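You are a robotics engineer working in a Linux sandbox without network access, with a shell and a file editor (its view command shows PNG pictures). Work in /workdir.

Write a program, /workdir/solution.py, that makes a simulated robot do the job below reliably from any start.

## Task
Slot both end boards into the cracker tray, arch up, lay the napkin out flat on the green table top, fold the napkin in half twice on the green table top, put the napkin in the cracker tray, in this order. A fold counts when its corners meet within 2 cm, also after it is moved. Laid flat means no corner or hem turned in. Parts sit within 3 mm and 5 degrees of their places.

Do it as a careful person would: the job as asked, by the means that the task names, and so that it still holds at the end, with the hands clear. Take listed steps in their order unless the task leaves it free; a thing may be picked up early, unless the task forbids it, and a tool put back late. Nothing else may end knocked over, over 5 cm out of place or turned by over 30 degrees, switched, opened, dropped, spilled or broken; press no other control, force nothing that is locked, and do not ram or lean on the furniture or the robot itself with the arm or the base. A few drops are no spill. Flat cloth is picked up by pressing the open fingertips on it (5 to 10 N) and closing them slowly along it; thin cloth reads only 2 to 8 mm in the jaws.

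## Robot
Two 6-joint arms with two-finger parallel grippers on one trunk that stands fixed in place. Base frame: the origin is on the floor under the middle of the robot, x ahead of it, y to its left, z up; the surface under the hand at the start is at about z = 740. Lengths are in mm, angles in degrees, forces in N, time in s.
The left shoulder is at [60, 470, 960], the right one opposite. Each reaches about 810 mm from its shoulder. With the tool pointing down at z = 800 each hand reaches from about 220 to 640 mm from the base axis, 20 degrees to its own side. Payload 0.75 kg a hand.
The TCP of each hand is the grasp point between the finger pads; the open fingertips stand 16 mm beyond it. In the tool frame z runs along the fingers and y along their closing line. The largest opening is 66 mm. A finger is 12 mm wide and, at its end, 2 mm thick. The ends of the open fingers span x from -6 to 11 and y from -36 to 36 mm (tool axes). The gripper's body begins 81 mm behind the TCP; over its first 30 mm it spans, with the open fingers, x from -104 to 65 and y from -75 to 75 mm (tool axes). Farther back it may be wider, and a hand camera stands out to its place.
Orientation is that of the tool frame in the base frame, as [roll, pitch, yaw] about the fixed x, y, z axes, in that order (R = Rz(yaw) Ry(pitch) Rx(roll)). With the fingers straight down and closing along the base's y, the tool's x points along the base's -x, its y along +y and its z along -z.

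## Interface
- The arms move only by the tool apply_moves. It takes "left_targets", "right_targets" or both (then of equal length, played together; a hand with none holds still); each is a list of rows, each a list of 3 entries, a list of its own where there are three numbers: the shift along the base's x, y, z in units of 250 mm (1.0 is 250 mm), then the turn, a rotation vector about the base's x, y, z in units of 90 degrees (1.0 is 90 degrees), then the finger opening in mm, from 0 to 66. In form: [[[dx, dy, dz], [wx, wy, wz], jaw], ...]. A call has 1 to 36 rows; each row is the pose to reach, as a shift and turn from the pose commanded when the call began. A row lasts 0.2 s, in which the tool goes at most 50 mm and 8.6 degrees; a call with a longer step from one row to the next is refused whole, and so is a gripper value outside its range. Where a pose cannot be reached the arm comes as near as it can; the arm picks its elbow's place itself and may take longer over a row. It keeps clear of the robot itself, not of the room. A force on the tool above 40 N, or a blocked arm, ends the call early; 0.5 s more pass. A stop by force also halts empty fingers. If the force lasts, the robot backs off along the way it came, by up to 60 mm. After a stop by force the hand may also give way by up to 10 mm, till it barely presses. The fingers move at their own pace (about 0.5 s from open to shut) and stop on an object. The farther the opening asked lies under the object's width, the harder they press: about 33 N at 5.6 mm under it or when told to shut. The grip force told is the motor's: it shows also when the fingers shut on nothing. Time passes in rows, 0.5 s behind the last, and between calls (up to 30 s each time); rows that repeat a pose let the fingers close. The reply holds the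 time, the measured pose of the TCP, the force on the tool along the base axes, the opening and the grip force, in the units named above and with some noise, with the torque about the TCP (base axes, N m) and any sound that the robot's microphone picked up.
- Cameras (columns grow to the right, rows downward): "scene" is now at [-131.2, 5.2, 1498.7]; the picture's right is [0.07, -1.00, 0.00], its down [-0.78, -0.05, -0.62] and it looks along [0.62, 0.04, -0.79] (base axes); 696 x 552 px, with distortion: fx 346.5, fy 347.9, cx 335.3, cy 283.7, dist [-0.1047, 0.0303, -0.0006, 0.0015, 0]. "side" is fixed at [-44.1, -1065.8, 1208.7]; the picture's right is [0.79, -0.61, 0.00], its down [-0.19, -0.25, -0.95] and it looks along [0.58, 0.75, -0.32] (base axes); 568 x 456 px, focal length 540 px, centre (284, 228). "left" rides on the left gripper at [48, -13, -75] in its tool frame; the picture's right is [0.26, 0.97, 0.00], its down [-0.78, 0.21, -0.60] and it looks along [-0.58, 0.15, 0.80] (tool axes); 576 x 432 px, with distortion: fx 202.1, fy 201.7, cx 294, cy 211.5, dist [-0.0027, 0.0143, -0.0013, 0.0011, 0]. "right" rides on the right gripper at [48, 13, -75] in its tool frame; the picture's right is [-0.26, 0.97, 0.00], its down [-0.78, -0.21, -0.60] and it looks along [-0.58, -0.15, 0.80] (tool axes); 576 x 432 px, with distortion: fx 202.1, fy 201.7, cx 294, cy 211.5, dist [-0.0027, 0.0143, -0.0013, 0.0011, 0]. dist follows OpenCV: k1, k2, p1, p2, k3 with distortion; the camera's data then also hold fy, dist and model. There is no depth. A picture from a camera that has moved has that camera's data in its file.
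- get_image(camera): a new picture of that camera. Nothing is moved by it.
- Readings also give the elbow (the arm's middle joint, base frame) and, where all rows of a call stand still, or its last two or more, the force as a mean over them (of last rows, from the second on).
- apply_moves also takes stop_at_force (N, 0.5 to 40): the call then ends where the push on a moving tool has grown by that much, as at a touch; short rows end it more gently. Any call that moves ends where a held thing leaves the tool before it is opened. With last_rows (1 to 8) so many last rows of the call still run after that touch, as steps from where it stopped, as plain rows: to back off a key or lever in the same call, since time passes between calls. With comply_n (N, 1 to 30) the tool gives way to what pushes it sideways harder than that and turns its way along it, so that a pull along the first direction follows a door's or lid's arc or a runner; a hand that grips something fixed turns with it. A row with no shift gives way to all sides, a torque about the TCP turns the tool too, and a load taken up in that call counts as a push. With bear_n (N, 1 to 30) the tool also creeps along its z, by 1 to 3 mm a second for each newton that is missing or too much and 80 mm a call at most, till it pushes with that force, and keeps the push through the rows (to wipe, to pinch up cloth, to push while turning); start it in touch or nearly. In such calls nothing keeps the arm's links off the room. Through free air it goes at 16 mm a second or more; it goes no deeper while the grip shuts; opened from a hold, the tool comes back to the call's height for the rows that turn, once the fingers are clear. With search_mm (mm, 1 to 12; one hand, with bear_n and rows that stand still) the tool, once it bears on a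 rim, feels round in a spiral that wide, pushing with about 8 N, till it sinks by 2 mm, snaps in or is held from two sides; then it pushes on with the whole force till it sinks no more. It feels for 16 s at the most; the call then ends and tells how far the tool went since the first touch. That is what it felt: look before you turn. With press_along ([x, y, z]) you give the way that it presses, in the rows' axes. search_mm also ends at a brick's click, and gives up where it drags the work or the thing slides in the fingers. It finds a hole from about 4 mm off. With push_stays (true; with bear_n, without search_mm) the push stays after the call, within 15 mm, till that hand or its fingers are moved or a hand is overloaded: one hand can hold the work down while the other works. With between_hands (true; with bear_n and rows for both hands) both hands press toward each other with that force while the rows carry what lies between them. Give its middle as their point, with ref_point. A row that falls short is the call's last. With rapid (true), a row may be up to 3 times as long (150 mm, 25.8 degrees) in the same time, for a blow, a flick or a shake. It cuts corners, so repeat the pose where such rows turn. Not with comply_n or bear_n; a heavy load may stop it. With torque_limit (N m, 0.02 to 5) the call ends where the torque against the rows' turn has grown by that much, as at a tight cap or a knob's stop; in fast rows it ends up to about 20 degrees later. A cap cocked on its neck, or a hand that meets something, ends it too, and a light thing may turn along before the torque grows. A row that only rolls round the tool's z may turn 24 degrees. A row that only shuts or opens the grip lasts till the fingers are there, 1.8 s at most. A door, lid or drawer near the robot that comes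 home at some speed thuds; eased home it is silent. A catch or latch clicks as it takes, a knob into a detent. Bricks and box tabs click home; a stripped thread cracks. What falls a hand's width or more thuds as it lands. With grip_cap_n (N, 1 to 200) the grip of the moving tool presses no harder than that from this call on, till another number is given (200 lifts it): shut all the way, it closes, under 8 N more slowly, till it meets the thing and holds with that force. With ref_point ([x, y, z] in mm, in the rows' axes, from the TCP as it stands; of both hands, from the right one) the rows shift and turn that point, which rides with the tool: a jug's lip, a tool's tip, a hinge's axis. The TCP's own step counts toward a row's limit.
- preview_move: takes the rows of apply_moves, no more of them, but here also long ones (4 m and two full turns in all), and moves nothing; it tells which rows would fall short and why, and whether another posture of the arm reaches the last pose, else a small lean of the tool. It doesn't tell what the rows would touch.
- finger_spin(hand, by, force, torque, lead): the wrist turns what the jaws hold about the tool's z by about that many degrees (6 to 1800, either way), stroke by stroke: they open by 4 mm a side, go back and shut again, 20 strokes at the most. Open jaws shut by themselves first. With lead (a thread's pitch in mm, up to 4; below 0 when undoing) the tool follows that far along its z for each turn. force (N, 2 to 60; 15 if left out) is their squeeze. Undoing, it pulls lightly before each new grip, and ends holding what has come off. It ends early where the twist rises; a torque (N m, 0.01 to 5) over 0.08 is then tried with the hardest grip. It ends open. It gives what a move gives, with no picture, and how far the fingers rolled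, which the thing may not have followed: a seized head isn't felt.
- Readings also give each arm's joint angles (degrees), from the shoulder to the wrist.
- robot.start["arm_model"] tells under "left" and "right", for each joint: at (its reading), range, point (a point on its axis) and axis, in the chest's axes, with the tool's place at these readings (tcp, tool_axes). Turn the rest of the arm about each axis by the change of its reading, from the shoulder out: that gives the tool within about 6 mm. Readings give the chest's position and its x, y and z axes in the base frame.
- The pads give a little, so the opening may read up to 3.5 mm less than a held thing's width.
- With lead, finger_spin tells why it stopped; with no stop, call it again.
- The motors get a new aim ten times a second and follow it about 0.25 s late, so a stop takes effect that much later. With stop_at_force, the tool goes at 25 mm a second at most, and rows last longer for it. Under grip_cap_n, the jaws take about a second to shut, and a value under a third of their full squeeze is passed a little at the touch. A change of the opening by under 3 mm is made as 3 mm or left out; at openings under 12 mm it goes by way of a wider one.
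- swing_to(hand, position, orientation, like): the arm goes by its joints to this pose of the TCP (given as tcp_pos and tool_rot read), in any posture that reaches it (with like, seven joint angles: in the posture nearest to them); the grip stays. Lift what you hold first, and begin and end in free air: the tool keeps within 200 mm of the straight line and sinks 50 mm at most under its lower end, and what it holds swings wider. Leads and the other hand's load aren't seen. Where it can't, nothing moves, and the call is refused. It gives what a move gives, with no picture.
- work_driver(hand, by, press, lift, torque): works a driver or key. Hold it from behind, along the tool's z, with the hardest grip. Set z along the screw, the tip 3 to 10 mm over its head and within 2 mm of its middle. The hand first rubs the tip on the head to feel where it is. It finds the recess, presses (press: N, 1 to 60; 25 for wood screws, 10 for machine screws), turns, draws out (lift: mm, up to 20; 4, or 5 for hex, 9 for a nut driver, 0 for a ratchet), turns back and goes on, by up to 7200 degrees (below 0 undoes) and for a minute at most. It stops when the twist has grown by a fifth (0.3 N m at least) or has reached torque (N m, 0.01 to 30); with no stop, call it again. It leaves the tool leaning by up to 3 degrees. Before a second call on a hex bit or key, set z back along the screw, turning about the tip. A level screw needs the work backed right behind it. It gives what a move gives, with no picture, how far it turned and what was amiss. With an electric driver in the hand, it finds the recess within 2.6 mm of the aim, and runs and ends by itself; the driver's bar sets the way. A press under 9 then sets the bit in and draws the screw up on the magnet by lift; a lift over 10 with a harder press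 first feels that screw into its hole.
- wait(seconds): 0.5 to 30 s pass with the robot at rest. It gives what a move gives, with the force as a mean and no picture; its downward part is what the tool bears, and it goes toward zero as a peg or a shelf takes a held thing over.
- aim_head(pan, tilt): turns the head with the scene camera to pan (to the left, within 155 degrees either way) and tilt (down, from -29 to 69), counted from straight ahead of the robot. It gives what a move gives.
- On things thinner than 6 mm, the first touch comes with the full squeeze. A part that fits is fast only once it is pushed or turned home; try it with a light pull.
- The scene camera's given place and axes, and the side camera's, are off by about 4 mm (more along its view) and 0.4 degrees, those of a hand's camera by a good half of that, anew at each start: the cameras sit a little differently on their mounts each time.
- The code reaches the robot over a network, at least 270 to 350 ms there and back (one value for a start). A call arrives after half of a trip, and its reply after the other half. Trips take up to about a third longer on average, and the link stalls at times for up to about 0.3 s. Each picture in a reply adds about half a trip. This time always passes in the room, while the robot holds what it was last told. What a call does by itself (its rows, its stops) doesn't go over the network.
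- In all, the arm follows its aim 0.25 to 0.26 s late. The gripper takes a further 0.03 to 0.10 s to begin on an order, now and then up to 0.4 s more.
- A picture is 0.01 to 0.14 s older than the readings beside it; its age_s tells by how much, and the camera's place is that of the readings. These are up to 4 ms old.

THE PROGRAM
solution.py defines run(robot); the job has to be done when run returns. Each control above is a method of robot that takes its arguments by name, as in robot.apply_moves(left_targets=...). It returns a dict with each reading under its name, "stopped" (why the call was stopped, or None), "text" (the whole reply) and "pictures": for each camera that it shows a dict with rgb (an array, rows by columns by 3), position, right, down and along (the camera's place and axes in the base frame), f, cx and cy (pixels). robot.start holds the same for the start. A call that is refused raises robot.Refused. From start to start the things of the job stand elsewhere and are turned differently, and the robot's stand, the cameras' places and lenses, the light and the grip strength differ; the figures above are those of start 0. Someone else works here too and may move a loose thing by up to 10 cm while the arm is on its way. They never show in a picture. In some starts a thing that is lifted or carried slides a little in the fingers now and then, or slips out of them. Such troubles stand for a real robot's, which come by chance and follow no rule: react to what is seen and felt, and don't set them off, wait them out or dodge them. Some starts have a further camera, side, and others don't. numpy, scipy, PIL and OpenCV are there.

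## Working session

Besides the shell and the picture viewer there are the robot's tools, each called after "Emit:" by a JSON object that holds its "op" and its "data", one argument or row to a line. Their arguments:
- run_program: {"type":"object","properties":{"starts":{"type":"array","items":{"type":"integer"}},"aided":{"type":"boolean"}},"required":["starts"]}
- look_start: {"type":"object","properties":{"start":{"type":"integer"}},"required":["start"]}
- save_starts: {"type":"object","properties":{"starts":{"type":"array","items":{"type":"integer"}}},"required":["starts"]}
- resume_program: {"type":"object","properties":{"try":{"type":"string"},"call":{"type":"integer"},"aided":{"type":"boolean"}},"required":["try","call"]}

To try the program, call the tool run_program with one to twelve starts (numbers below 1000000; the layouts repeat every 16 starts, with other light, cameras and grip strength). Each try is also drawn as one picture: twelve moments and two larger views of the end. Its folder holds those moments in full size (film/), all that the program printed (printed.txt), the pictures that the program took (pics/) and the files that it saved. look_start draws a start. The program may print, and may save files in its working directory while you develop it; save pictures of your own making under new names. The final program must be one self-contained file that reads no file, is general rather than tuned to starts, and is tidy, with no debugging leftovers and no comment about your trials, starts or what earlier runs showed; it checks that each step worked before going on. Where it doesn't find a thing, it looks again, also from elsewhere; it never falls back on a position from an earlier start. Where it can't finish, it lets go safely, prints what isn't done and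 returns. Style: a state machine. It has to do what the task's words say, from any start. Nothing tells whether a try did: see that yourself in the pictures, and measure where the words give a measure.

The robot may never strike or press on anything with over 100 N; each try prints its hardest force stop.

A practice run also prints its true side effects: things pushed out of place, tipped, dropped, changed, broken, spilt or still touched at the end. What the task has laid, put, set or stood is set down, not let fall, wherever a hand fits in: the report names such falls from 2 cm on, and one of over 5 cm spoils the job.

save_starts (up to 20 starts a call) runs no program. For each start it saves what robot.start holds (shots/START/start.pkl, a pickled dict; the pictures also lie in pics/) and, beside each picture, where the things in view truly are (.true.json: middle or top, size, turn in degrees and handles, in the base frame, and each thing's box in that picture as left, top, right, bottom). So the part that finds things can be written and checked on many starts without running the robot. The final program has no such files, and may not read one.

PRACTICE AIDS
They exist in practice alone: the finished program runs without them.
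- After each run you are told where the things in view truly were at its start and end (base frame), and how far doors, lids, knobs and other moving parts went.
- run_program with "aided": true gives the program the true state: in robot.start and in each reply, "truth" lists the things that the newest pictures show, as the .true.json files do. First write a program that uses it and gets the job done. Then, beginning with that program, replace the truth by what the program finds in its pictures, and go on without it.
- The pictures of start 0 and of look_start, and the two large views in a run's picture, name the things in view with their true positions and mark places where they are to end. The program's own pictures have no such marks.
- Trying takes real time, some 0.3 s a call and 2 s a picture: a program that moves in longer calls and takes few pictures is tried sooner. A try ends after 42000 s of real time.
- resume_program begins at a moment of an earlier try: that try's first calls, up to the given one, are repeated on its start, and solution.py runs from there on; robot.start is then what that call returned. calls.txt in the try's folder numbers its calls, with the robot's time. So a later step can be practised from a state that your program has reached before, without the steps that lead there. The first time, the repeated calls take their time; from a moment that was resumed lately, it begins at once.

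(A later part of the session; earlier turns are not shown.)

```bash
cd /workdir && cat src/j_job.py
```

```text
# ---------------------------------------------------------------- the job

STEPS = ("slot both end boards into the tray", "lay the napkin out flat", "fold the napkin twice", "put the napkin in the tray")
GAZES = ((0.0, 52.0), (-12.0, 55.0), (12.0, 49.0))
ASIDE = (0.0, 220.0, 0.0)

# Seconds after which laying the napkin out is given up.
PATIENCE = 3800.0

# The share of the fingertips' turn that the cloth under them follows, and how often one fold is turned.
TWIST_YIELD, MOST_TWISTS = 0.72, 6

# The hand camera's reading up to which the corners of a fold meet, and the skew from which a flat napkin is turned.
MEETING, WRONG_BIAS = 20.0, 3.0

# Per state: how often it may be entered, and the state that follows a setback in it.
STATES = {
    "orient": (4, "orient"), "fetch_board": (8, "count_boards"), "seat_board": (10, "count_boards"),
    "find_board": (12, "count_boards"), "pass_board": (5, "count_boards"), "take_back": (6, "count_boards"),
    "count_boards": (24, "count_boards"), "spread": (80, "set_down"), "drag": (14, "set_down"), "peel": (8, "set_down"),
    "hang": (22, "set_down"), "turn": (24, "set_down"), "shove": (24, "set_down"), "draw_back": (24, "set_down"),
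    "tug": (24, "set_down"), "smooth": (16, "set_down"), "turn_bias": (16, "set_down"), "fold": (8, "set_down"),
    "check_fold": (99, "set_down"), "aim": (40, "set_down"), "gather": (18, "set_down"), "iron": (18, "set_down"),
    "stow": (10, "set_down"), "inspect": (10, "inspect"), "tidy": (8, "inspect"),
    "retrieve": (6, "set_down"), "set_down": (24, "set_down"), "give_up": (2, "give_up")}


class Job:
    """The state machine: each state is a method that returns the name of the next."""

    def __init__(self, robot):
        self.rig = Rig(robot)
        self.arms = self.left, self.right = self.rig.left, self.rig.right
        self.deadline = time.monotonic() + PATIENCE
        self.joiner, self.hands = Joiner(self.rig, self.right, self.left), Hands(self.rig)
        self.steps_done, self.visits, self.setbacks, self.gaze = 0, dict.fromkeys(STATES, 0), dict.fromkeys(STATES, 0), 0
        self.tray, self.seated, self.rack, self.racked, self.rack_moved = None, [], None, [-1, 1], pose()
        self.table, self.cloth, self.home, self.goal = None, None, None, None
        self.leading, self.moves, self.bias_turns = np.zeros(3), [], 0
        self.open_corner, self.aims, self.chores, self.haul = None, 0, [], None

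    def run(self):
        state = "orient"
        while state != "done":
            state = self.step(state)
        print("Not done: " + "; ".join(STEPS[self.steps_done:]) if self.steps_done < len(STEPS) else "The job is done.")

    def step(self, state):
        limit, recovery = STATES[state]
        self.visits[state] += 1
        if self.visits[state] > limit:
            return "done" if state == "give_up" else "give_up"
        try:
            print(state.replace("_", " "), end="; ")
            return getattr(self, state)()
        except (Setback, ArithmeticError, LookupError, RuntimeError, TypeError, ValueError, cv2.error) as setback:
            print(f"setback: {setback!r}")
            self.setbacks[state] += 1
            return recovery

    # ------------------------------------------------------------ looking

    @property
    def tray_pose(self):
        return self.tray[0].frame.world

    @property
    def rest(self):
        return resting_place(self.table, self.arms, self.home)

    def search(self, find, name):
        """What find makes of a scene picture; as long as that is None, the head looks from another direction."""
        for _ in GAZES:
            found = find(self.rig.look())
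            if found is not None:
                return found
            self.gaze = (self.gaze + 1) % len(GAZES)
            self.rig.call("aim_head", pan=GAZES[self.gaze][0], tilt=GAZES[self.gaze][1])
        raise Setback(f"{name} is not to be seen")

    def track_tray(self, shot):
        """Brings the tray's place up to date; returns the picture if that shows it."""
        if self.tray is not None:
            tray = tray_bodies(self.tray_pose, self.seated)
            if best_fit([shot], [tray], outline=(5, 3), edge=(2, 1.5))[1] > 0.55:
                self.tray = tray
                return shot
        T = find_tray(shot, self.seated)
        if T is None:
            return None
        self.tray = tray_bodies(T, self.seated)
        return shot

    def view_napkin(self):
        """Looks at the table with the hands out of the way; the cloth is None if the napkin is all in the tray."""
        def find(shot):
            table = self.track_tray(shot) and Table(shot, self.tray_pose)
            return table if table and (table.cloth is not None or table.stowed is not None or table.draped) else None

        self.rig.park(*self.arms)
        self.table = self.search(find, "the napkin")
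        self.cloth = None if self.table.cloth is None else Cloth(self.table)
        self.home = free_middle(self.table)
        return self.table, self.cloth

    def orient(self):
        """Finds the tray, and calibrates both arms and all cameras on it."""
        rig, left, right = self.rig, self.left, self.right
        rig.park(left, right)
        rig.call("aim_head", pan=GAZES[self.gaze][0], tilt=GAZES[self.gaze][1])
        self.search(self.track_tray, "the tray")
        tray = self.tray_pose
        middle, views = tray[:3, 3] + UP * 20, []
        for group in ([(right, middle + [-80, -40, 350], 180, 8), (left, [380, 330, 1000], 90, 52)],
                      [(right, middle + [-60, 230, 260], 90, 48)],
                      [(right, middle + [40, -120, 280], 90, 0), (left, [450, 150, 1000], 45, 50)],
                      [(right, middle + [-100, -200, 300], 230, 45), (left, [330, 20, 1000], 100, 45)]):
            rig.travel({arm: arm.nearest(viewing_pose(middle, np.array(eye), yaw, slant)) for arm, eye, yaw, slant in group})
            for arm, *_ in group:
                shot = rig.look(arm, 15, 5)
                mount = measure_mount(shot, arm)
                if fit([shot], [Body(TRAY, Frame(tray))], outline=(40, 30, 20, 10, 5)).min() > 0.5:
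                    views.append((arm, arm.q.copy(), shot, mount))
        rig.park(left, right)
        self.tray = tray_bodies(calibrate(rig, rig.look(), views, tray), ())
        return "fetch_board"

    # ------------------------------------------------------------ the boards

    def fetch_board(self):
        """Takes the nearest board out of the rack."""
        def find(shot):
            rack = self.track_tray(shot) and find_rack(shot, self.racked, self.tray)
            return rack and (rack, Table(shot, self.tray_pose))

        self.rig.park(self.right)
        (rack, nearest, *rest), table = self.search(find, "the rack")
        self.rack = rack.frame.world
        plan = plan_fetch(self.right, nearest.frame.world, rest, self.tray, self.slot)
        rack, nearest, *rest = bodies = rack_bodies(self.rack, self.racked)
        self.joiner.take([nearest, rack] + rest, self.tray, plan)
        move, T = plan_pull(self.right, bodies, self.joiner.grip, self.tray, table, self.rack_moved)
        self.rack, self.racked, self.rack_moved = rack.frame.world @ move, self.racked[1:], self.rack_moved @ move
        if not np.allclose(move, pose()):
            self.joiner.pull(T)
        self.joiner.lift()
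        return "seat_board"

    @property
    def slot(self):
        """The free slot farthest from the rack."""
        rack = self.tray_pose if self.rack is None else self.rack
        return max({-1, 1} - set(self.seated), key=lambda side: apart(self.tray_pose @ slot_pose(side), rack)[0])

    def find_board(self):
        """Looks for a board that is neither in the rack nor in a slot, and picks it up or slides it to where it can."""
        def find(shot):
            guesses = self.track_tray(shot) and spot_board(shot, self.tray + rack, joiner.last_place, radius)
            return (guesses, Table(shot, self.tray_pose)) if guesses else None

        arm, joiner, radius = self.right, self.joiner, 210 + 70 * self.setbacks["find_board"]
        rack = [] if self.rack is None else rack_bodies(self.rack, self.racked)
        self.rig.park(*self.arms)
        guesses, table = self.search(find, "the fallen board")
        board = joiner.locate(guesses, rack, self.tray)
        plan = board[2, 2] > 0.7 and plan_fetch(arm, board, rack[1:], self.tray, self.slot)
        if plan:
            joiner.take([loose_board(board, 0.2)], rack + self.tray, plan)
            joiner.lift()
            return "seat_board"
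        T = plan_picking(arm, board, rack + self.tray, 1.0)
        if T is None:
            self.hands.draw({arm: plan_slide(arm, board, rack + self.tray, table)})
            return "find_board"
        joiner.close_on([loose_board(board, 0.2)], rack + self.tray, inverse(board) @ T, WIDE_GAP, face_of(board)[:3, 2], by_edges)
        joiner.lift()
        return "pass_board"

    def pass_board(self):
        """Passes the fallen board to the left hand."""
        self.joiner.pass_on()
        return "take_back"

    def take_back(self):
        """Has the left hand turn the board upright, and takes it from there by its arch."""
        held = self.joiner.turn_upright()
        board = self.joiner.locate([shifted(held, (0, 0, height)) for height in (0, -15, 15)], [], [])
        self.joiner.take([loose_board(board, 0.2)], [], plan_fetch(
            self.right, board, [], self.tray, self.slot, lambda T: hands_apart([T, self.left.pose], BOARD_JAW)))
        self.joiner.withdraw_helper()
        self.search(self.track_tray, "the tray")
        return "seat_board"

    def seat_board(self):
        """Slots the board in the hand into the tray."""
        slot = self.slot
        ways = ways_to_seat(self.right, self.right.pose, self.joiner.grip, self.tray, slot, -2.0)
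        if not ways:
            raise Setback("the slot is out of reach")
        tray = self.joiner.seat(self.tray, ways[0][1], self.seated)
        self.seated.append(slot)
        self.tray = tray_bodies(tray[0].frame.world, self.seated)
        return self.after_boards()

    def count_boards(self):
        """After a setback: goes on with a board that is still in the fingers, or else looks which slots are filled."""
        if self.joiner.helping is not None:
            if by_faces(self.left):
                return "take_back"
            self.joiner.withdraw_helper()
        if self.joiner.holds():
            self.joiner.lift()
            self.search(self.track_tray, "the tray")
            return "seat_board" if by_faces(self.right) else "pass_board"
        self.joiner.back_off()
        self.rig.park(self.right)
        self.seated = seated_boards(self.search(self.track_tray, "the tray"), self.tray_pose)
        self.tray = tray_bodies(self.tray_pose, self.seated)
        if self.setbacks["fetch_board"] > 3:
            self.racked = []
        return self.after_boards()

    def after_boards(self):
        if len(self.seated) < 2:
            return "find_board" if len(self.seated) + len(self.racked) < 2 else "fetch_board"
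        self.steps_done = 1
        return "spread"

    # ------------------------------------------------------------ laying the napkin flat

    def spread(self):
        """Looks at the napkin and decides how to get it flat."""
        table, cloth = self.view_napkin()
        self.steps_done, self.goal = 1, self.home
        if time.monotonic() > self.deadline:
            return "give_up"
        if cloth is None or (table.stowed is not None or table.draped) and cloth.share < 0.3:
            return "retrieve"
        lenience = min(1 + 0.04 * max(len(self.moves) - 8, 0), 1.4)
        front = cloth.outline[:, 0].min()
        if front > table.near + 4 or cloth.nearly_open and front > self.rest[:, 0].min() - 14:
            if cloth.flaws(cloth.ears if self.just("smooth") else ()) < (1 if cloth.ears else lenience):
                self.steps_done = 2
                return "turn_bias" if cloth.skew > WRONG_BIAS and self.bias_turns < 2 else "fold"
            if self.just("shove") and cloth.flaws(cloth.ears) < lenience:
                return "smooth"
        if self.just("shove") and cloth.nearly_open and cloth.lengths[[0, 2]].max() < SIDE - 6:
            self.leading = heading(0)
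        if self.just("turn") and cloth.share > 0.74:
            return "shove"
        if cloth.nearly_open and sum(move in ("turn", "shove") for move in self.moves[-8:]) < 8:
            if cloth.worst_hem(self.leading) == NEAR_HEM:
                if not self.just("shove", "shove"):
                    return "shove"
            elif self.just("shove") or "turn" not in self.moves[-3:]:
                return "turn"
        if not cloth.nearly_open and self.moves[-4:].count("hang") >= 3 and "drag" not in self.moves[-4:]:
            self.goal = self.home + ASIDE
        if np.linalg.norm(cloth.middle - self.goal) > 130:
            return "drag"
        return "peel" if cloth.share < 0.35 and any(map(self.just, ("fold", "hang", "stow"))) else "hang"

    def just(self, *moves):
        """Whether these were the last things done to the napkin."""
        return tuple(self.moves[-len(moves):]) == moves

    def note(self, move):
        self.moves.append(move)
        self.open_corner = None

    def drag(self):
        """Slides the napkin over the table by its foremost part, which also loosens a heap."""
        strokes = plan_drag(self.table, self.cloth, self.arms, self.goal)
        if strokes is None:
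            raise Setback("the napkin is out of reach")
        self.note("drag")
        self.hands.draw(strokes)
        self.leading = np.zeros(3)
        return "spread"

    def peel(self):
        """Opens a folded or tightly heaped napkin by carrying its uppermost corner over the rest."""
        plan = plan_peel(self.table, self.cloth, self.left, heading(-90) if self.open_corner is None else self.open_corner)
        if plan is None:
            return "hang"
        self.note("peel")
        self.hands.take(plan[0])
        self.hands.follow(plan[1], speed=130)
        self.hands.release([self.left])
        self.leading = np.zeros(3)
        return "spread"

    def hang(self):
        """Lifts the napkin by the ends of its most hem-like edge, stretches it and lays it out."""
        margin = CORNER_INSET + 5 * self.setbacks["hang"] % 15
        edges = self.cloth.edges(self.leading)
        plan = plan_hang(self.table, edges, self.cloth, self.arms, self.home, margin)
        if edges and edges[0][0] < 4 and (plan is None or plan[0] > edges[0][0] + 3.5) and not self.just("swivel"):
            strokes = plan_swivel(self.table, self.cloth, self.arms, self.home, *edges[0][1:])
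            if strokes:
                self.note("swivel")
                self.hands.draw(strokes)
                self.leading = np.zeros(3)
                return "spread"
        if plan is None:
            self.goal = self.home + ASIDE
            return "drag"
        _, poses, way = plan
        self.note("hang")
        self.hands.take(poses)
        paths = plan_lift(self.table, self.pair(), self.home)
        if paths is None:
            raise Setback("the napkin cannot be lifted")
        self.hands.follow(paths, speed=130, hold=2)
        self.hands.stretch(self.left, self.right)
        lay, paths = plan_opening(self.table, self.pair(), self.home, way)
        self.hands.lay_out(paths, lay)
        self.leading = lay.travel
        return "draw_back" if lay.over_edge else "spread"

    def pair(self):
        return Pair({arm: arm.pose for arm in self.arms})

    def quarter_turn(self, ways):
        """Turns the napkin on the table in the first of these ways (1 is counter-clockwise) that can be; returns whether it did."""
        self.note("turn")
        rest = self.rest
        for way in ways:
            spin = 90 * way + wrap(bearing(rest[1] - rest[0]) - bearing(self.cloth.normals[FAR_HEM]))
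            strokes = plan_turn(self.table, self.cloth, self.arms, rest.mean(axis=0), spin)
            if strokes:
                self.hands.draw(strokes)
                self.leading = rot_z(90 * way) @ self.leading
                return True
        return False

    def turn(self):
        """Brings the napkin's worst hem toward the robot."""
        ways = {RIGHT_HEM: [-1], LEFT_HEM: [1]}.get(self.cloth.worst_hem(self.leading), [-1, 1])
        return "spread" if self.quarter_turn(ways) else "hang"

    def turn_bias(self):
        """Turns a napkin whose weave gives along the wrong diagonal. Along the other, that makes up for the second fold's thickness."""
        self.bias_turns += 1
        return "spread" if self.quarter_turn([-1, 1]) else "fold"

    def shove(self):
        """Pushes the napkin over the table's near edge, where a hem that is turned in drops open."""
        self.note("shove")
        strokes = plan_shove(self.table, self.cloth, self.arms, self.rest)
        if strokes is None:
            return "hang"
        self.hands.draw(strokes)
        return "draw_back"

    def draw_back(self):
        """Draws the napkin back onto the table by its far corners, which pulls it smooth."""
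        table, cloth = self.view_napkin()
        strokes = cloth and plan_draw_back(table, cloth, {self.left: 2, self.right: 1}, self.rest)
        if not strokes:
            return "spread" if cloth is None else "drag"
        self.hands.draw(strokes)
        return "tug" if cloth.peaks[1, 0] - tip_of(strokes[self.right][0])[0] > 80 else "spread"

    def tug(self):
        """Has the left hand pull out the waves behind the far right corner, which the right hand could not get near."""
        table, cloth = self.view_napkin()
        if cloth and cloth.nearly_open and cloth.lengths[2] - cloth.lengths[0] > 8 and self.rest[1, 0] - cloth.corners[1, 0] > 8:
            strokes = plan_draw_back(table, cloth, {self.left: 1}, self.rest)
            if strokes:
                self.hands.draw(strokes)
        return "spread"

    def smooth(self):
        """Strokes corner tips that stand up outward and presses them flat."""
        self.note("smooth")
        for k in self.cloth.ears:
            stroke = plan_smoothing(self.table, self.arms, self.cloth.corners[k], unit(self.cloth.corners[k] - self.cloth.middle))
            if stroke:
                self.hands.smooth(*stroke)
                self.rig.park(stroke[0])
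        return "spread"

    # ------------------------------------------------------------ folding and stowing

    def fold(self):
        """Lifts the napkin by its middle line and lays it down doubled; then swings one end of the crease onto the other."""
        left, right = self.arms
        plan = plan_fold(self.table, self.arms, self.cloth.corners, self.tray_pose)
        if plan is None or self.setbacks["fold"] % 3 == 2:
            self.setbacks["fold"] += plan is not None
            return "hang" if self.just("shove", "shove") else "shove"
        poses, lay, paths = plan
        self.note("fold")
        self.hands.take(poses)
        self.hands.lay_fold(paths)
        grasp, other_end = Pair(poses), right.tip
        beyond = 2 * (grasp.middle - self.cloth.corners.mean(axis=0)) @ heading(grasp.line) + SWING_LAG
        self.hands.release([right], 14 * lay.travel)
        self.rig.park(right)
        swing = (swing_path(self.table, left, left.pose, other_end - beyond * lay.across, lay.travel)
                 or swing_path(self.table, left, left.pose, other_end, lay.travel))
        if swing is None:
            raise Setback("the second fold is out of reach")
        self.hands.follow(swing, speed=40)
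        self.hands.release([left], 14 * lay.travel)
        self.open_corner, self.aims, self.bias_turns = -unit(lay.travel + lay.across), 0, 0
        self.chores = ["gather", "iron", "iron", "gather"]
        return "check_fold"

    def check_fold(self):
        """Looks whether the napkin is a neat quarter, and whether its closed corner points to the tray."""
        _, cloth = self.view_napkin()
        if cloth is None or not cloth.folded:
            print("The napkin does not lie neatly folded; laying it out again.")
            return "spread"
        corner, outward = cloth.corner_toward(-self.open_corner)
        self.open_corner = -outward
        astray = Haul(self.tray_pose, cloth.middle).direction @ outward < math.cos(math.radians(22))
        if self.aims < MOST_TWISTS and (astray or tray_distance(self.tray_pose, corner) < 22):
            return "aim"
        self.steps_done = 2 if self.chores else 3
        return self.chores[0] if self.chores else "stow"

    def aim(self):
        """Turns the folded napkin so that its closed corner points to the tray."""
        self.aims += 1
        plan = plan_twist(self.table, self.arms, self.cloth, -self.open_corner, self.tray_pose)
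        if plan is None:
            raise Setback("the folded napkin is out of reach")
        self.hands.twist(*plan)
        self.open_corner = rot_z(TWIST_YIELD * wrap(tool_yaw(plan[2]) - tool_yaw(plan[1]))) @ self.open_corner
        return "check_fold"

    def gather(self):
        """Looks at the napkin's four corners from close by and brings them together."""
        corner, outward = self.cloth.corner_toward(self.open_corner)
        poses = plan_straddle(self.table, self.right, self.left, corner, outward)
        if poses is None:
            return "aim" if self.aims < MOST_TWISTS else "spread"
        slack = 5 * ("iron" in self.chores)
        if not self.meet(self.hands.gather(poses, self.right, self.left, corner, outward, NEAT_SPREAD + slack) - slack):
            print("The napkin's corners do not meet; laying it out again.")
            return "spread"
        self.chores.pop(0)
        return "check_fold"

    def meet(self, spread):
        """Whether corners that are seen this far apart meet; a doubtful reading counts for less after several folds."""
        return spread < MEETING + max(self.moves.count("fold") - 2, 0)

    def iron(self):
        """Presses one of the two creases sharp, so that the layers keep their places when the napkin is moved."""
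        self.chores.pop(0)
        open_corner, outward = self.cloth.corner_toward(self.open_corner)
        start, end = (self.cloth.corner_toward(rot_z(angle) @ outward)[0] for angle in (180, 90 if "iron" in self.chores else -90))
        plan = plan_ironing(self.table, self.arms, start, end, unit(open_corner - end))
        if plan:
            self.hands.iron(*plan)
        return "check_fold"

    def stow(self):
        """Takes the folded napkin by its closed corner and draws it over the rim into the tray."""
        arm, middle = self.right, self.cloth.middle
        corner, outward = self.cloth.corner_toward(-self.open_corner)
        poses = plan_straddle(self.table, self.left, arm, corner, outward, lambda T: Haul(self.tray_pose, middle).path(arm, T))
        if poses is None:
            return "aim" if self.aims < MOST_TWISTS else "spread"
        self.hands.bite(poses, self.left, arm, corner, outward)
        self.track_tray(self.rig.look())
        self.haul = Haul(self.tray_pose, middle)
        path = self.haul.path(arm, arm.pose)
        if path is None:
            raise Setback("the tray is out of reach with the napkin")
        self.note("stow")
        self.hands.follow({arm: path}, speed=90)
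        self.hands.release([arm], gap=PINCH_GAP)
        return "inspect"

    def inspect(self):
        """Looks whether the napkin lies in the tray."""
        table, cloth = self.view_napkin()
        if table.stowed is None or table.draped or cloth is not None and cloth.share > 0.03:
            print("The napkin is not all in the tray; laying it out again.")
            return "spread"
        return "tidy"

    def tidy(self):
        """Looks from close by whether the corners still meet in the tray, and nudges them together if not."""
        arm, (corner, outward) = self.right, self.haul.tail
        above = arm.nearest(tip_pose(corner - outward * 14 + UP * (BOARD_HEIGHT + 12), bearing(outward)))
        self.rig.travel({arm: above}, jaw=WIDE_GAP, height=860)
        corner, width, spread = self.hands.tips(arm, corner, outward)
        for gap in TIDY_GAPS:
            outward = unit(corner - self.haul.end)
            plan = width > TIDY_SPREAD and plan_tidy(self.table, arm, corner, outward, width)
            if not plan:
                break
            self.hands.tidy(arm, *plan, outward, gap)
            self.rig.travel({arm: above}, jaw=WIDE_GAP, height=820)
            corner, width, spread = self.hands.tips(arm, corner, outward)
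        self.rig.park(arm)
        if not self.meet(spread):
            print("The napkin's corners have come apart; laying it out again.")
            return "spread"
        self.steps_done = 4
        return "done"

    # ------------------------------------------------------------ recovery

    def retrieve(self):
        """Pinches the napkin where it lies in the tray, to lay it back on the table."""
        depth = depth_in(self.table.stowed & self.table.chart.polygon(apply(self.tray_pose, box([-70, 70], [-70, 70], [0]))))
        point = self.table.chart.place(np.unravel_index(depth.argmax(), depth.shape))
        stances = [stance for along in (0, 45, 90, 135)
                   for stance in self.table.stances(self.right, point, along + 20 * self.visits["retrieve"], level=TRAY_FLOOR)]
        if not stances:
            raise Setback("the napkin is out of reach in the tray")
        self.hands.take({self.right: min(stances, key=lambda stance: stance[0])[1]})
        return "set_down"

    def set_down(self):
        """Lays what the hands still hold of the napkin on the free table, and frees them."""
        holding = [arm for arm in self.arms if holds_cloth(arm)]
        if holding and (max(arm.tip[2] for arm in holding) > TABLE_Z + 70 or tray_distance(self.tray_pose, holding[0].tip) < 1):
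            self.open_corner = None
            self.hands.rise([arm for arm in self.arms if arm not in holding and arm.tip[2] < TABLE_Z + 30])
            self.rig.park(*(arm for arm in self.arms if arm not in holding))
            self.rig.move(plan_setting_down(self.table, holding, self.home), speed=110)
        self.hands.release([arm for arm in self.arms if arm in holding or arm.tip[2] < TABLE_Z + 30], gap=DRAW_GAP)
        return "spread" if self.open_corner is None else "check_fold"

    def give_up(self):
        """Puts down what the hands hold and takes them clear."""
        if self.joiner.holds() or self.joiner.helping is not None:
            self.joiner.put_down(self.tray)
        elif self.table is not None:
            self.set_down()
        self.rig.park(*self.arms)
        return "done"


def run(robot):
    Job(robot).run()
```

```bash
cd /workdir && cat src/a_geom.py src/c_robot.py; grep -n "time\." src/*.py
```

```text
"""Assembles the cracker tray, lays the napkin flat, folds it twice and puts it in the tray."""
import itertools
import math
import time

import cv2
import numpy as np
from scipy import ndimage, optimize, spatial
from scipy.sparse import csgraph
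from scipy.spatial.transform import Rotation

# ---------------------------------------------------------------- geometry (mm, degrees)

TABLE_Z = 740.0
UP = np.array([0.0, 0.0, 1.0])


def unit(v):
    v = np.asarray(v, float)
    return v / max(np.linalg.norm(v), 1e-9)


def heading(angle):
    """Level unit vector at this angle from the base's x."""
    return np.array([math.cos(math.radians(angle)), math.sin(math.radians(angle)), 0.0])


def bearing(v):
    return math.degrees(math.atan2(v[1], v[0]))


def wrap(angle, period=360.0):
    return (angle + period / 2) % period - period / 2


def turn(vector):
    """Rotation matrix of a rotation vector."""
    return cv2.Rodrigues(np.radians(np.asarray(vector, float)))[0]


def turn_vector(matrix):
    return Rotation.from_matrix(matrix).as_rotvec(degrees=True)


def rot_x(angle):
    c, s = math.cos(math.radians(angle)), math.sin(math.radians(angle))
    return np.array([[1, 0, 0], [0, c, -s], [0, s, c]])


def rot_y(angle):
    c, s = math.cos(math.radians(angle)), math.sin(math.radians(angle))
    return np.array([[c, 0, s], [0, 1, 0], [-s, 0, c]])


def rot_z(angle):
    c, s = math.cos(math.radians(angle)), math.sin(math.radians(angle))
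    return np.array([[c, -s, 0], [s, c, 0], [0, 0, 1]])


def pose(position=(0, 0, 0), rotation=None):
    out = np.eye(4)
    out[:3, 3] = position
    if rotation is not None:
        out[:3, :3] = rotation
    return out


def inverse(T):
    return pose(-T[:3, :3].T @ T[:3, 3], T[:3, :3].T)


def apply(T, points):
    return np.asarray(points, float) @ T[:3, :3].T + T[:3, 3]


def shifted(T, shift):
    return pose(T[:3, 3] + shift, T[:3, :3])


def blend(A, B, part):
    """The pose this part of the way from A to B."""
    swing = turn_vector(B[:3, :3] @ A[:3, :3].T)
    return pose(A[:3, 3] + part * (B[:3, 3] - A[:3, 3]), turn(part * swing) @ A[:3, :3])


def apart(A, B):
    """Distance and angle between two poses."""
    return np.linalg.norm(A[:3, 3] - B[:3, 3]), np.linalg.norm(turn_vector(A[:3, :3] @ B[:3, :3].T))


def yaw_of(T):
    return bearing(T[:3, 0])


# ---------------------------------------------------------------- arm kinematics

SHOULDER = {"left": np.array([60.0, 470.0, 960.0]), "right": np.array([60.0, -470.0, 960.0])}
UPPER_ARM = np.array([60.0, 0.0, 300.0])
FOREARM, WRIST_TO_TCP, TIP = 300.0, 199.7, 16.0
JOINT_LOW = np.array([-175.0, -104.0, 14.0, -175.0, -105.0, -175.0])
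JOINT_HIGH = np.array([175.0, 70.0, 178.0, 175.0, 126.0, 175.0])


def forward(hand, q):
    upper = rot_z(q[0]) @ rot_y(q[1])
    fore = upper @ rot_y(q[2])
    tool = fore @ rot_z(q[3]) @ rot_y(q[4]) @ rot_z(q[5])
    return pose(SHOULDER[hand] + upper @ UPPER_ARM + FOREARM * fore[:, 2] + WRIST_TO_TCP * tool[:, 2], tool)


def joints_for(hand, T):
    """Joint angles (elbow up, wrist unflipped) for a tool pose, or None beyond the arm's length."""
    wrist = T[:3, 3] - WRIST_TO_TCP * T[:3, 2] - SHOULDER[hand]
    upper, crank = np.linalg.norm(UPPER_ARM), math.degrees(math.atan2(UPPER_ARM[0], UPPER_ARM[2]))
    cosine = (wrist @ wrist - upper ** 2 - FOREARM ** 2) / (2 * upper * FOREARM)
    if abs(cosine) > 1:
        return None
    bend = math.acos(cosine)
    rise = math.atan2(math.hypot(wrist[0], wrist[1]), wrist[2]) - math.atan2(
        FOREARM * math.sin(bend), upper + FOREARM * cosine)
    q = [bearing(wrist), math.degrees(rise) - crank, math.degrees(bend) + crank]
    M = (rot_z(q[0]) @ rot_y(q[1] + q[2])).T @ T[:3, :3]
    return np.array(q + [bearing(M[:, 2]), math.degrees(math.acos(np.clip(M[2, 2], -1, 1))),
                         bearing([-M[2, 0], M[2, 1]])])


# ---------------------------------------------------------------- the robot

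class Setback(Exception):
    """A step did not work out; the state machine looks again and decides what to do."""


JOINT_AXES = (2, 1, 1, 2, 1, 2)
JOINT_GIVE = np.array([0.046, 0.016, 0.021, 0.0, 0.0, 0.0])
PAD_X = 4.2
CAMERA_AT = np.array([48.0, 0.0, -75.0])
BLADE = np.vstack([box([-1.0, 9.4], [0.0, 0.8], [TIP]),
                   [[-17.2, 4.4, -30], [22.5, 4.4, -30], [-13.0, 20.0, -30], [17.4, 23.5, -30]]])
FINGER_COVER = [np.vstack([box([-1, 10], [0, 2], [TIP]), box([-25], [6, 12], [-54]),
                           box([22], [4, 24], [-32]), box([24], [4, 30], [-62])]),
                np.vstack([box([-25, 22], [6, 58], [-70, -40]), box([31], [8, 44], [-70, -46])])]
HAND_COVER = [box([-35, 65], [-78, 78], [-125, -68]), box([-110, 40], [-35, 35], [-215, -100])]


def command_for(q, side):
    """What the soft joints must be told so as to stand at q, on this side (-1 to 1) of their dead bands."""
    upper = rot_y(q[1])
    fore = upper @ rot_y(q[2])
    levers = np.array([upper[0] @ UPPER_ARM, FOREARM * fore[0, 2],
                       WRIST_TO_TCP * (fore @ rot_z(q[3]) @ rot_y(q[4]))[0, 2]]) / FOREARM
    shoulder, elbow = levers @ [1.0, 0.7, 0.3], levers @ [0.0, 1.0, 0.45]
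    return q - [0, shoulder, 0.68 * elbow, 0, 0, 0] + side * [0.25, 0.18 + 0.43 * abs(shoulder), 0.5, 0.15, 0.22, 0.2]


def finger_parts(parts, gap):
    return [(part + [0, gap / 2, 0]) * [1, side, 1] for side in (1, -1) for part in parts]


def tool_pose(point, yaw, lean=0.0, toward=None):
    """The tool with its x toward the bearing yaw and its fingers leaning toward another (or the same) bearing."""
    toward = yaw if toward is None else toward
    return pose(point, turn(-heading(toward + 90) * lean) @ rot_z(yaw + 180) @ rot_y(180))


def tool_yaw(T):
    """The yaw that tool_pose was given for this pose."""
    axis = np.cross(T[:3, 2], -UP)
    return yaw_of(turn(unit(axis) * math.degrees(math.acos(np.clip(-T[2, 2], -1, 1)))) @ T[:3, :3])


def viewing_pose(target, eye, yaw, slant=0.0):
    """The tool with its camera at eye and the target this many degrees off the fingers' line, toward the tool's -x."""
    start = tool_pose((0, 0, 0), yaw, -slant, yaw + 180)[:3, :3]
    have, want = start @ rot_y(-slant)[:, 2], unit(np.asarray(target) - eye)
    rotation = turn(unit(np.cross(have, want)) * math.degrees(math.acos(np.clip(have @ want, -1, 1)))) @ start
    return pose(eye - rotation @ CAMERA_AT, rotation)


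def camera_pose(picture):
    u, _, v = np.linalg.svd(np.column_stack([picture["right"], picture["down"], picture["along"]]))
    return pose(picture["position"], u @ v)


class Arm:
    """One arm: its readings, and what is known about the errors in them."""

    def __init__(self, name, reply):
        self.name, self.jaw = name, 66.0
        self.offsets, self.mount = np.zeros(6), np.eye(4)
        self.side, self.floor, self.pressing = np.zeros(6), 0.0, False
        self.read(reply)

    def read(self, reply):
        rotation = Rotation.from_euler("xyz", reply[self.name + "_tool_rot"], degrees=True).as_matrix()
        self.reading = pose(reply[self.name + "_tcp_pos"], rotation)
        self.gap, self.force = reply[self.name + "_finger_gap"], np.array(reply[self.name + "_force"], float)
        told = np.delete(reply[self.name + "_joint angles"], 2) * ([-1, 1, 1, -1, 1, -1] if self.name == "left" else 1)
        exact = joints_for(self.name, self.reading)
        self.q = exact if exact is not None and np.abs(exact - told).max() < 1.5 else told

    @property
    def pose(self):
        return forward(self.name, self.q + self.offsets)

    @property
    def tip(self):
        return apply(self.pose, [PAD_X, 0, TIP])

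    def joints(self, T):
        q = joints_for(self.name, T)
        if q is None:
            raise Setback(f"a pose is out of the {self.name} arm's reach")
        return q - self.offsets

    def commanded(self):
        """The pose that the arm has been told, which lies inside the table while it bears on that."""
        if not self.pressing:
            return forward(self.name, command_for(self.q, self.side))
        levers = np.array([forward(self.name, self.q + step)[:3, 3] - self.reading[:3, 3] for step in np.eye(6)])
        return forward(self.name, command_for(self.q, np.zeros(6)) - JOINT_GIVE * (levers @ self.force))

    def lead(self, rows):
        """The poses to command for rows of (joint angles, opening), each joint led through its dead band."""
        last, commands = self.q, []
        for q, jaw in rows:
            push = np.clip(np.abs(q - last) / 0.08 - 0.5, 0, 1)
            self.side, last = self.side + push * (np.sign(q - last) - self.side), np.where(push > 0, q, last)
            commands.append((forward(self.name, command_for(q, self.side)), jaw))
        return commands

    def slack(self, T):
        """Degrees left to the nearest joint's end or the wrist's straight posture; below 0 out of reach."""
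        q = joints_for(self.name, T)
        if q is None:
            return -90.0
        q = q - self.offsets
        return min(np.min(q - JOINT_LOW), np.min(JOINT_HIGH - q), q[4] - 8.0)

    def follows(self, path):
        """Whether no joint has to swing round between these poses."""
        return np.abs(np.diff([self.joints(T) for T in path], axis=0)).max(initial=0) < 75

    def nearest(self, T):
        """This pose, leaning outward as much as it takes to bring it within reach."""
        axis = -heading(bearing(T[:3, 3] - SHOULDER[self.name]) + 90)
        leaning = (pose(T[:3, 3], turn(axis * lean) @ T[:3, :3]) for lean in (0, 4, 8, -8, 14, -14, 22, 32))
        return next((P for P in leaning if self.slack(P) > 1), T)

    def route(self, A, B, load):
        """Poses from A to B that turn about the vertical, the way that the wrist allows; the load's points do not sink between."""
        a, b = self.joints(A), self.joints(B)
        likely = (b - a) @ [1, 0, 0, -0.5, 0, -1]
        swing, poses = likely + wrap(tool_yaw(B) - tool_yaw(A) - likely), [A]
        for part in (0.2, 0.4, 0.6, 0.8):
            T = blend(A @ pose(rotation=A[:3, :3].T @ rot_z(part * swing) @ A[:3, :3]),
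                      B @ pose(rotation=B[:3, :3].T @ rot_z((part - 1) * swing) @ B[:3, :3]), part)
            inward, plain = heading(bearing(SHOULDER[self.name] - T[:3, 3])), a + part * (b - a)
            nearer = (self.joints(P) for P in (shifted(T, inward * step) for step in (0, 15, 30, 60, 90)) if self.slack(P) > 1)
            q = next((q for q in nearer if np.abs(q - plain).max() < 60), plain)
            height = np.interp(part, (0, 1), [apply(end, load)[:, 2].min() for end in (A, B)])
            lifted = [forward(self.name, q + self.offsets - [0, lift, 0, 0, 0, 0]) for lift in range(0, 31, 2)]
            poses.append(next((P for P in lifted if apply(P, load)[:, 2].min() > height - 5 and self.slack(P) > 0), lifted[0]))
        return poses + [B]

    def covers(self):
        """Convex hulls round the arm's links, in the base frame."""
        q = self.q + self.offsets
        upper = pose(SHOULDER[self.name], rot_z(q[0]) @ rot_y(q[1]))
        fore = upper @ pose(UPPER_ARM, rot_y(q[2]))
        return ([apply(upper, box([-35, 35], [-55, 55], [-60, 330])),
                 apply(fore, box([-35, 35], [-50, 50], [-90, 130])), apply(fore, box([-38, 38], [-35, 35], [130, 330]))]
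                + [apply(self.pose, part) for part in HAND_COVER + finger_parts(FINGER_COVER, self.gap)])


class Rig:
    """Moves the arms to true poses and takes pictures with calibrated cameras."""

    def __init__(self, robot):
        self.robot = robot
        self.left, self.right = Arm("left", robot.start), Arm("right", robot.start)
        self.head_error, self.head_doubt = np.eye(4), (5.0, 0.4)

    def call(self, control, **arguments):
        try:
            reply = getattr(self.robot, control)(**arguments)
        except self.robot.Refused as refusal:
            raise Setback(f"{control} was refused: {refusal}") from None
        if "left_tcp_pos" in reply:
            self.left.read(reply)
            self.right.read(reply)
        return reply

    def look(self, arm=None, shift=1.0, twist=0.4):
        """A picture from an arm's camera, or from the scene camera."""
        name = "scene" if arm is None else arm.name
        picture = self.call("get_image", camera=name)["pictures"][name]
        if arm is None:
            shot = Shot(picture, Frame(camera_pose(picture) @ self.head_error, Play(*self.head_doubt)))
        else:
            hand = Frame(arm.pose, Play(shift, twist))
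            shot = Shot(picture, Frame(inverse(arm.reading) @ camera_pose(picture) @ arm.mount, parent=hand))
            shot.hand = hand
            for part in finger_parts(FINGER_COVER, arm.gap):
                shot.hide(apply(arm.pose, part), 3)
        for other in (self.left, self.right):
            for part in other.covers() if other is not arm else ():
                shot.hide(part, 2)
        shot.trim_hidden()
        return shot

    def play(self, tracks, **options):
        """Runs rows (joint angles, opening) per arm, with long steps parted and in as many calls as it takes."""
        pressing, commands = "bear_n" in options, {}
        for arm in tracks:
            arm.pressing &= not pressing
            commands[arm], arm.pressing = [(arm.commanded(), arm.jaw)], pressing
        for rows in zip(*[arm.lead(rows) for arm, rows in tracks.items()]):
            count = math.ceil(max(np.max(np.divide(apart(done[-1][0], T), [48.0, 8.3]), initial=0.1)
                                  for done, (T, _) in zip(commands.values(), rows)))
            for done, (T, jaw) in zip(commands.values(), rows):
                done += [(blend(done[-1][0], T, (k + 1) / count), jaw) for k in range(count)]
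        for first in range(0, max(map(len, commands.values())) - 1, 36):
            parts = {arm: rows[first:first + 37] for arm, rows in commands.items()}
            reply = self.call("apply_moves", **options, **{arm.name + "_targets": [
                [((T[:3, 3] - start[:3, 3]) / 250).tolist(), (turn_vector(T[:3, :3] @ start[:3, :3].T) / 90).tolist(), float(jaw)]
                for T, jaw in rows] for arm, ((start, _), *rows) in parts.items()})
            for arm, rows in parts.items():
                arm.jaw = rows[-1][1]
            if reply["stopped"] or any(apart(arm.reading, rows[-1][0])[0] > 70 for arm, rows in parts.items()):
                break
        return reply

    def move(self, paths, jaw=None, speed=170.0, hold=0, by_joints=False, **options):
        """Moves arms together along paths of true poses, at this many mm a second at most."""
        paths = {arm: [arm.pose] + (path if isinstance(path, list) else [path]) for arm, path in paths.items()}
        tracks = {arm: [] for arm in paths}
        for leg in range(1, len(next(iter(paths.values())))):
            curves = {arm: self.curve(arm, *path[leg - 1:leg + 1], by_joints) for arm, path in paths.items()}
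            count = max(self.row_count(arm, curve, speed) for arm, curve in curves.items())
            for arm, curve in curves.items():
                opening = arm.jaw if jaw is None else jaw.get(arm, arm.jaw) if isinstance(jaw, dict) else jaw
                tracks[arm] += [(curve((k + 1) / count), opening) for k in range(count)]
        return self.play({arm: rows + rows[-1:] * hold for arm, rows in tracks.items()}, **options)

    @staticmethod
    def curve(arm, A, B, by_joints):
        if by_joints:
            a, b = arm.joints(A), arm.joints(B)
            return lambda part: a + part * (b - a)
        return lambda part: arm.joints(blend(A, B, part))

    @staticmethod
    def row_count(arm, curve, speed):
        poses = [forward(arm.name, curve(part)) for part in np.linspace(0, 1, 7)]
        length, angle = 6 * np.max([apart(a, b) for a, b in zip(poses, poses[1:])], axis=0)
        return max(math.ceil(length / min(speed * 0.2, 36.0)), math.ceil(angle / 6.2), 1)

    def settle(self, goals, within=1.5, tries=2):
        """Corrects the arms until they stand this close to their goals."""
        for _ in range(tries):
            off = {arm: T for arm, T in goals.items() if np.dot(apart(arm.pose, T), [1.0, 1.5]) > within}
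            if off:
                self.move(off, speed=80)

    def travel(self, goals, jaw=None, height=900.0, load=((0.0, 0.0, 0.0),)):
        """Takes arms to poses by way of a safe height; the load is given by its outermost points in the tool's axes."""
        paths = {}
        for arm, goal in goals.items():
            paths[arm] = arm.route(*(self.raised(arm, T, height) for T in (arm.pose, goal)), load) + [goal]
        reply = self.move(paths, jaw, by_joints=True)
        for arm, goal in goals.items():
            if reply["stopped"] or apart(arm.pose, goal)[0] > 30:
                raise Setback(f"the {arm.name} arm did not arrive")

    def park(self, *arms):
        """Takes the hands up and aside, out of the scene camera's view of the table."""
        goals = {arm: tool_pose([270, 480 if arm is self.left else -520, 1080], 180) for arm in arms}
        goals = {arm: T for arm, T in goals.items() if apart(arm.pose, T)[0] > 30}
        try:
            if goals:
                self.travel(goals)
        except Setback:
            for arm in goals:
                away = unit((arm.pose[:3, 3] - (self.right if arm is self.left else self.left).pose[:3, 3]) * [0.3, 1, 0])
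                self.move({arm: [arm.nearest(shifted(arm.pose, away * step + UP * step / 3)) for step in (45, 90)]})
            for arm, T in goals.items():
                self.travel({arm: T})

    @staticmethod
    def raised(arm, T, height):
        for part in (1.0, 0.75, 0.5, 0.25):
            higher = shifted(T, UP * part * max(height - T[2, 3], 0))
            if arm.slack(higher) > 0:
                return higher
        return T

    def grip(self, arms, jaw, **options):
        """Opens or shuts the fingers where the hands stand."""
        return self.play({arm: [(arm.q, jaw)] * 2 for arm in arms}, **options)
src/j_job.py:36:        self.deadline = time.monotonic() + PATIENCE
src/j_job.py:237:        if time.monotonic() > self.deadline:
```

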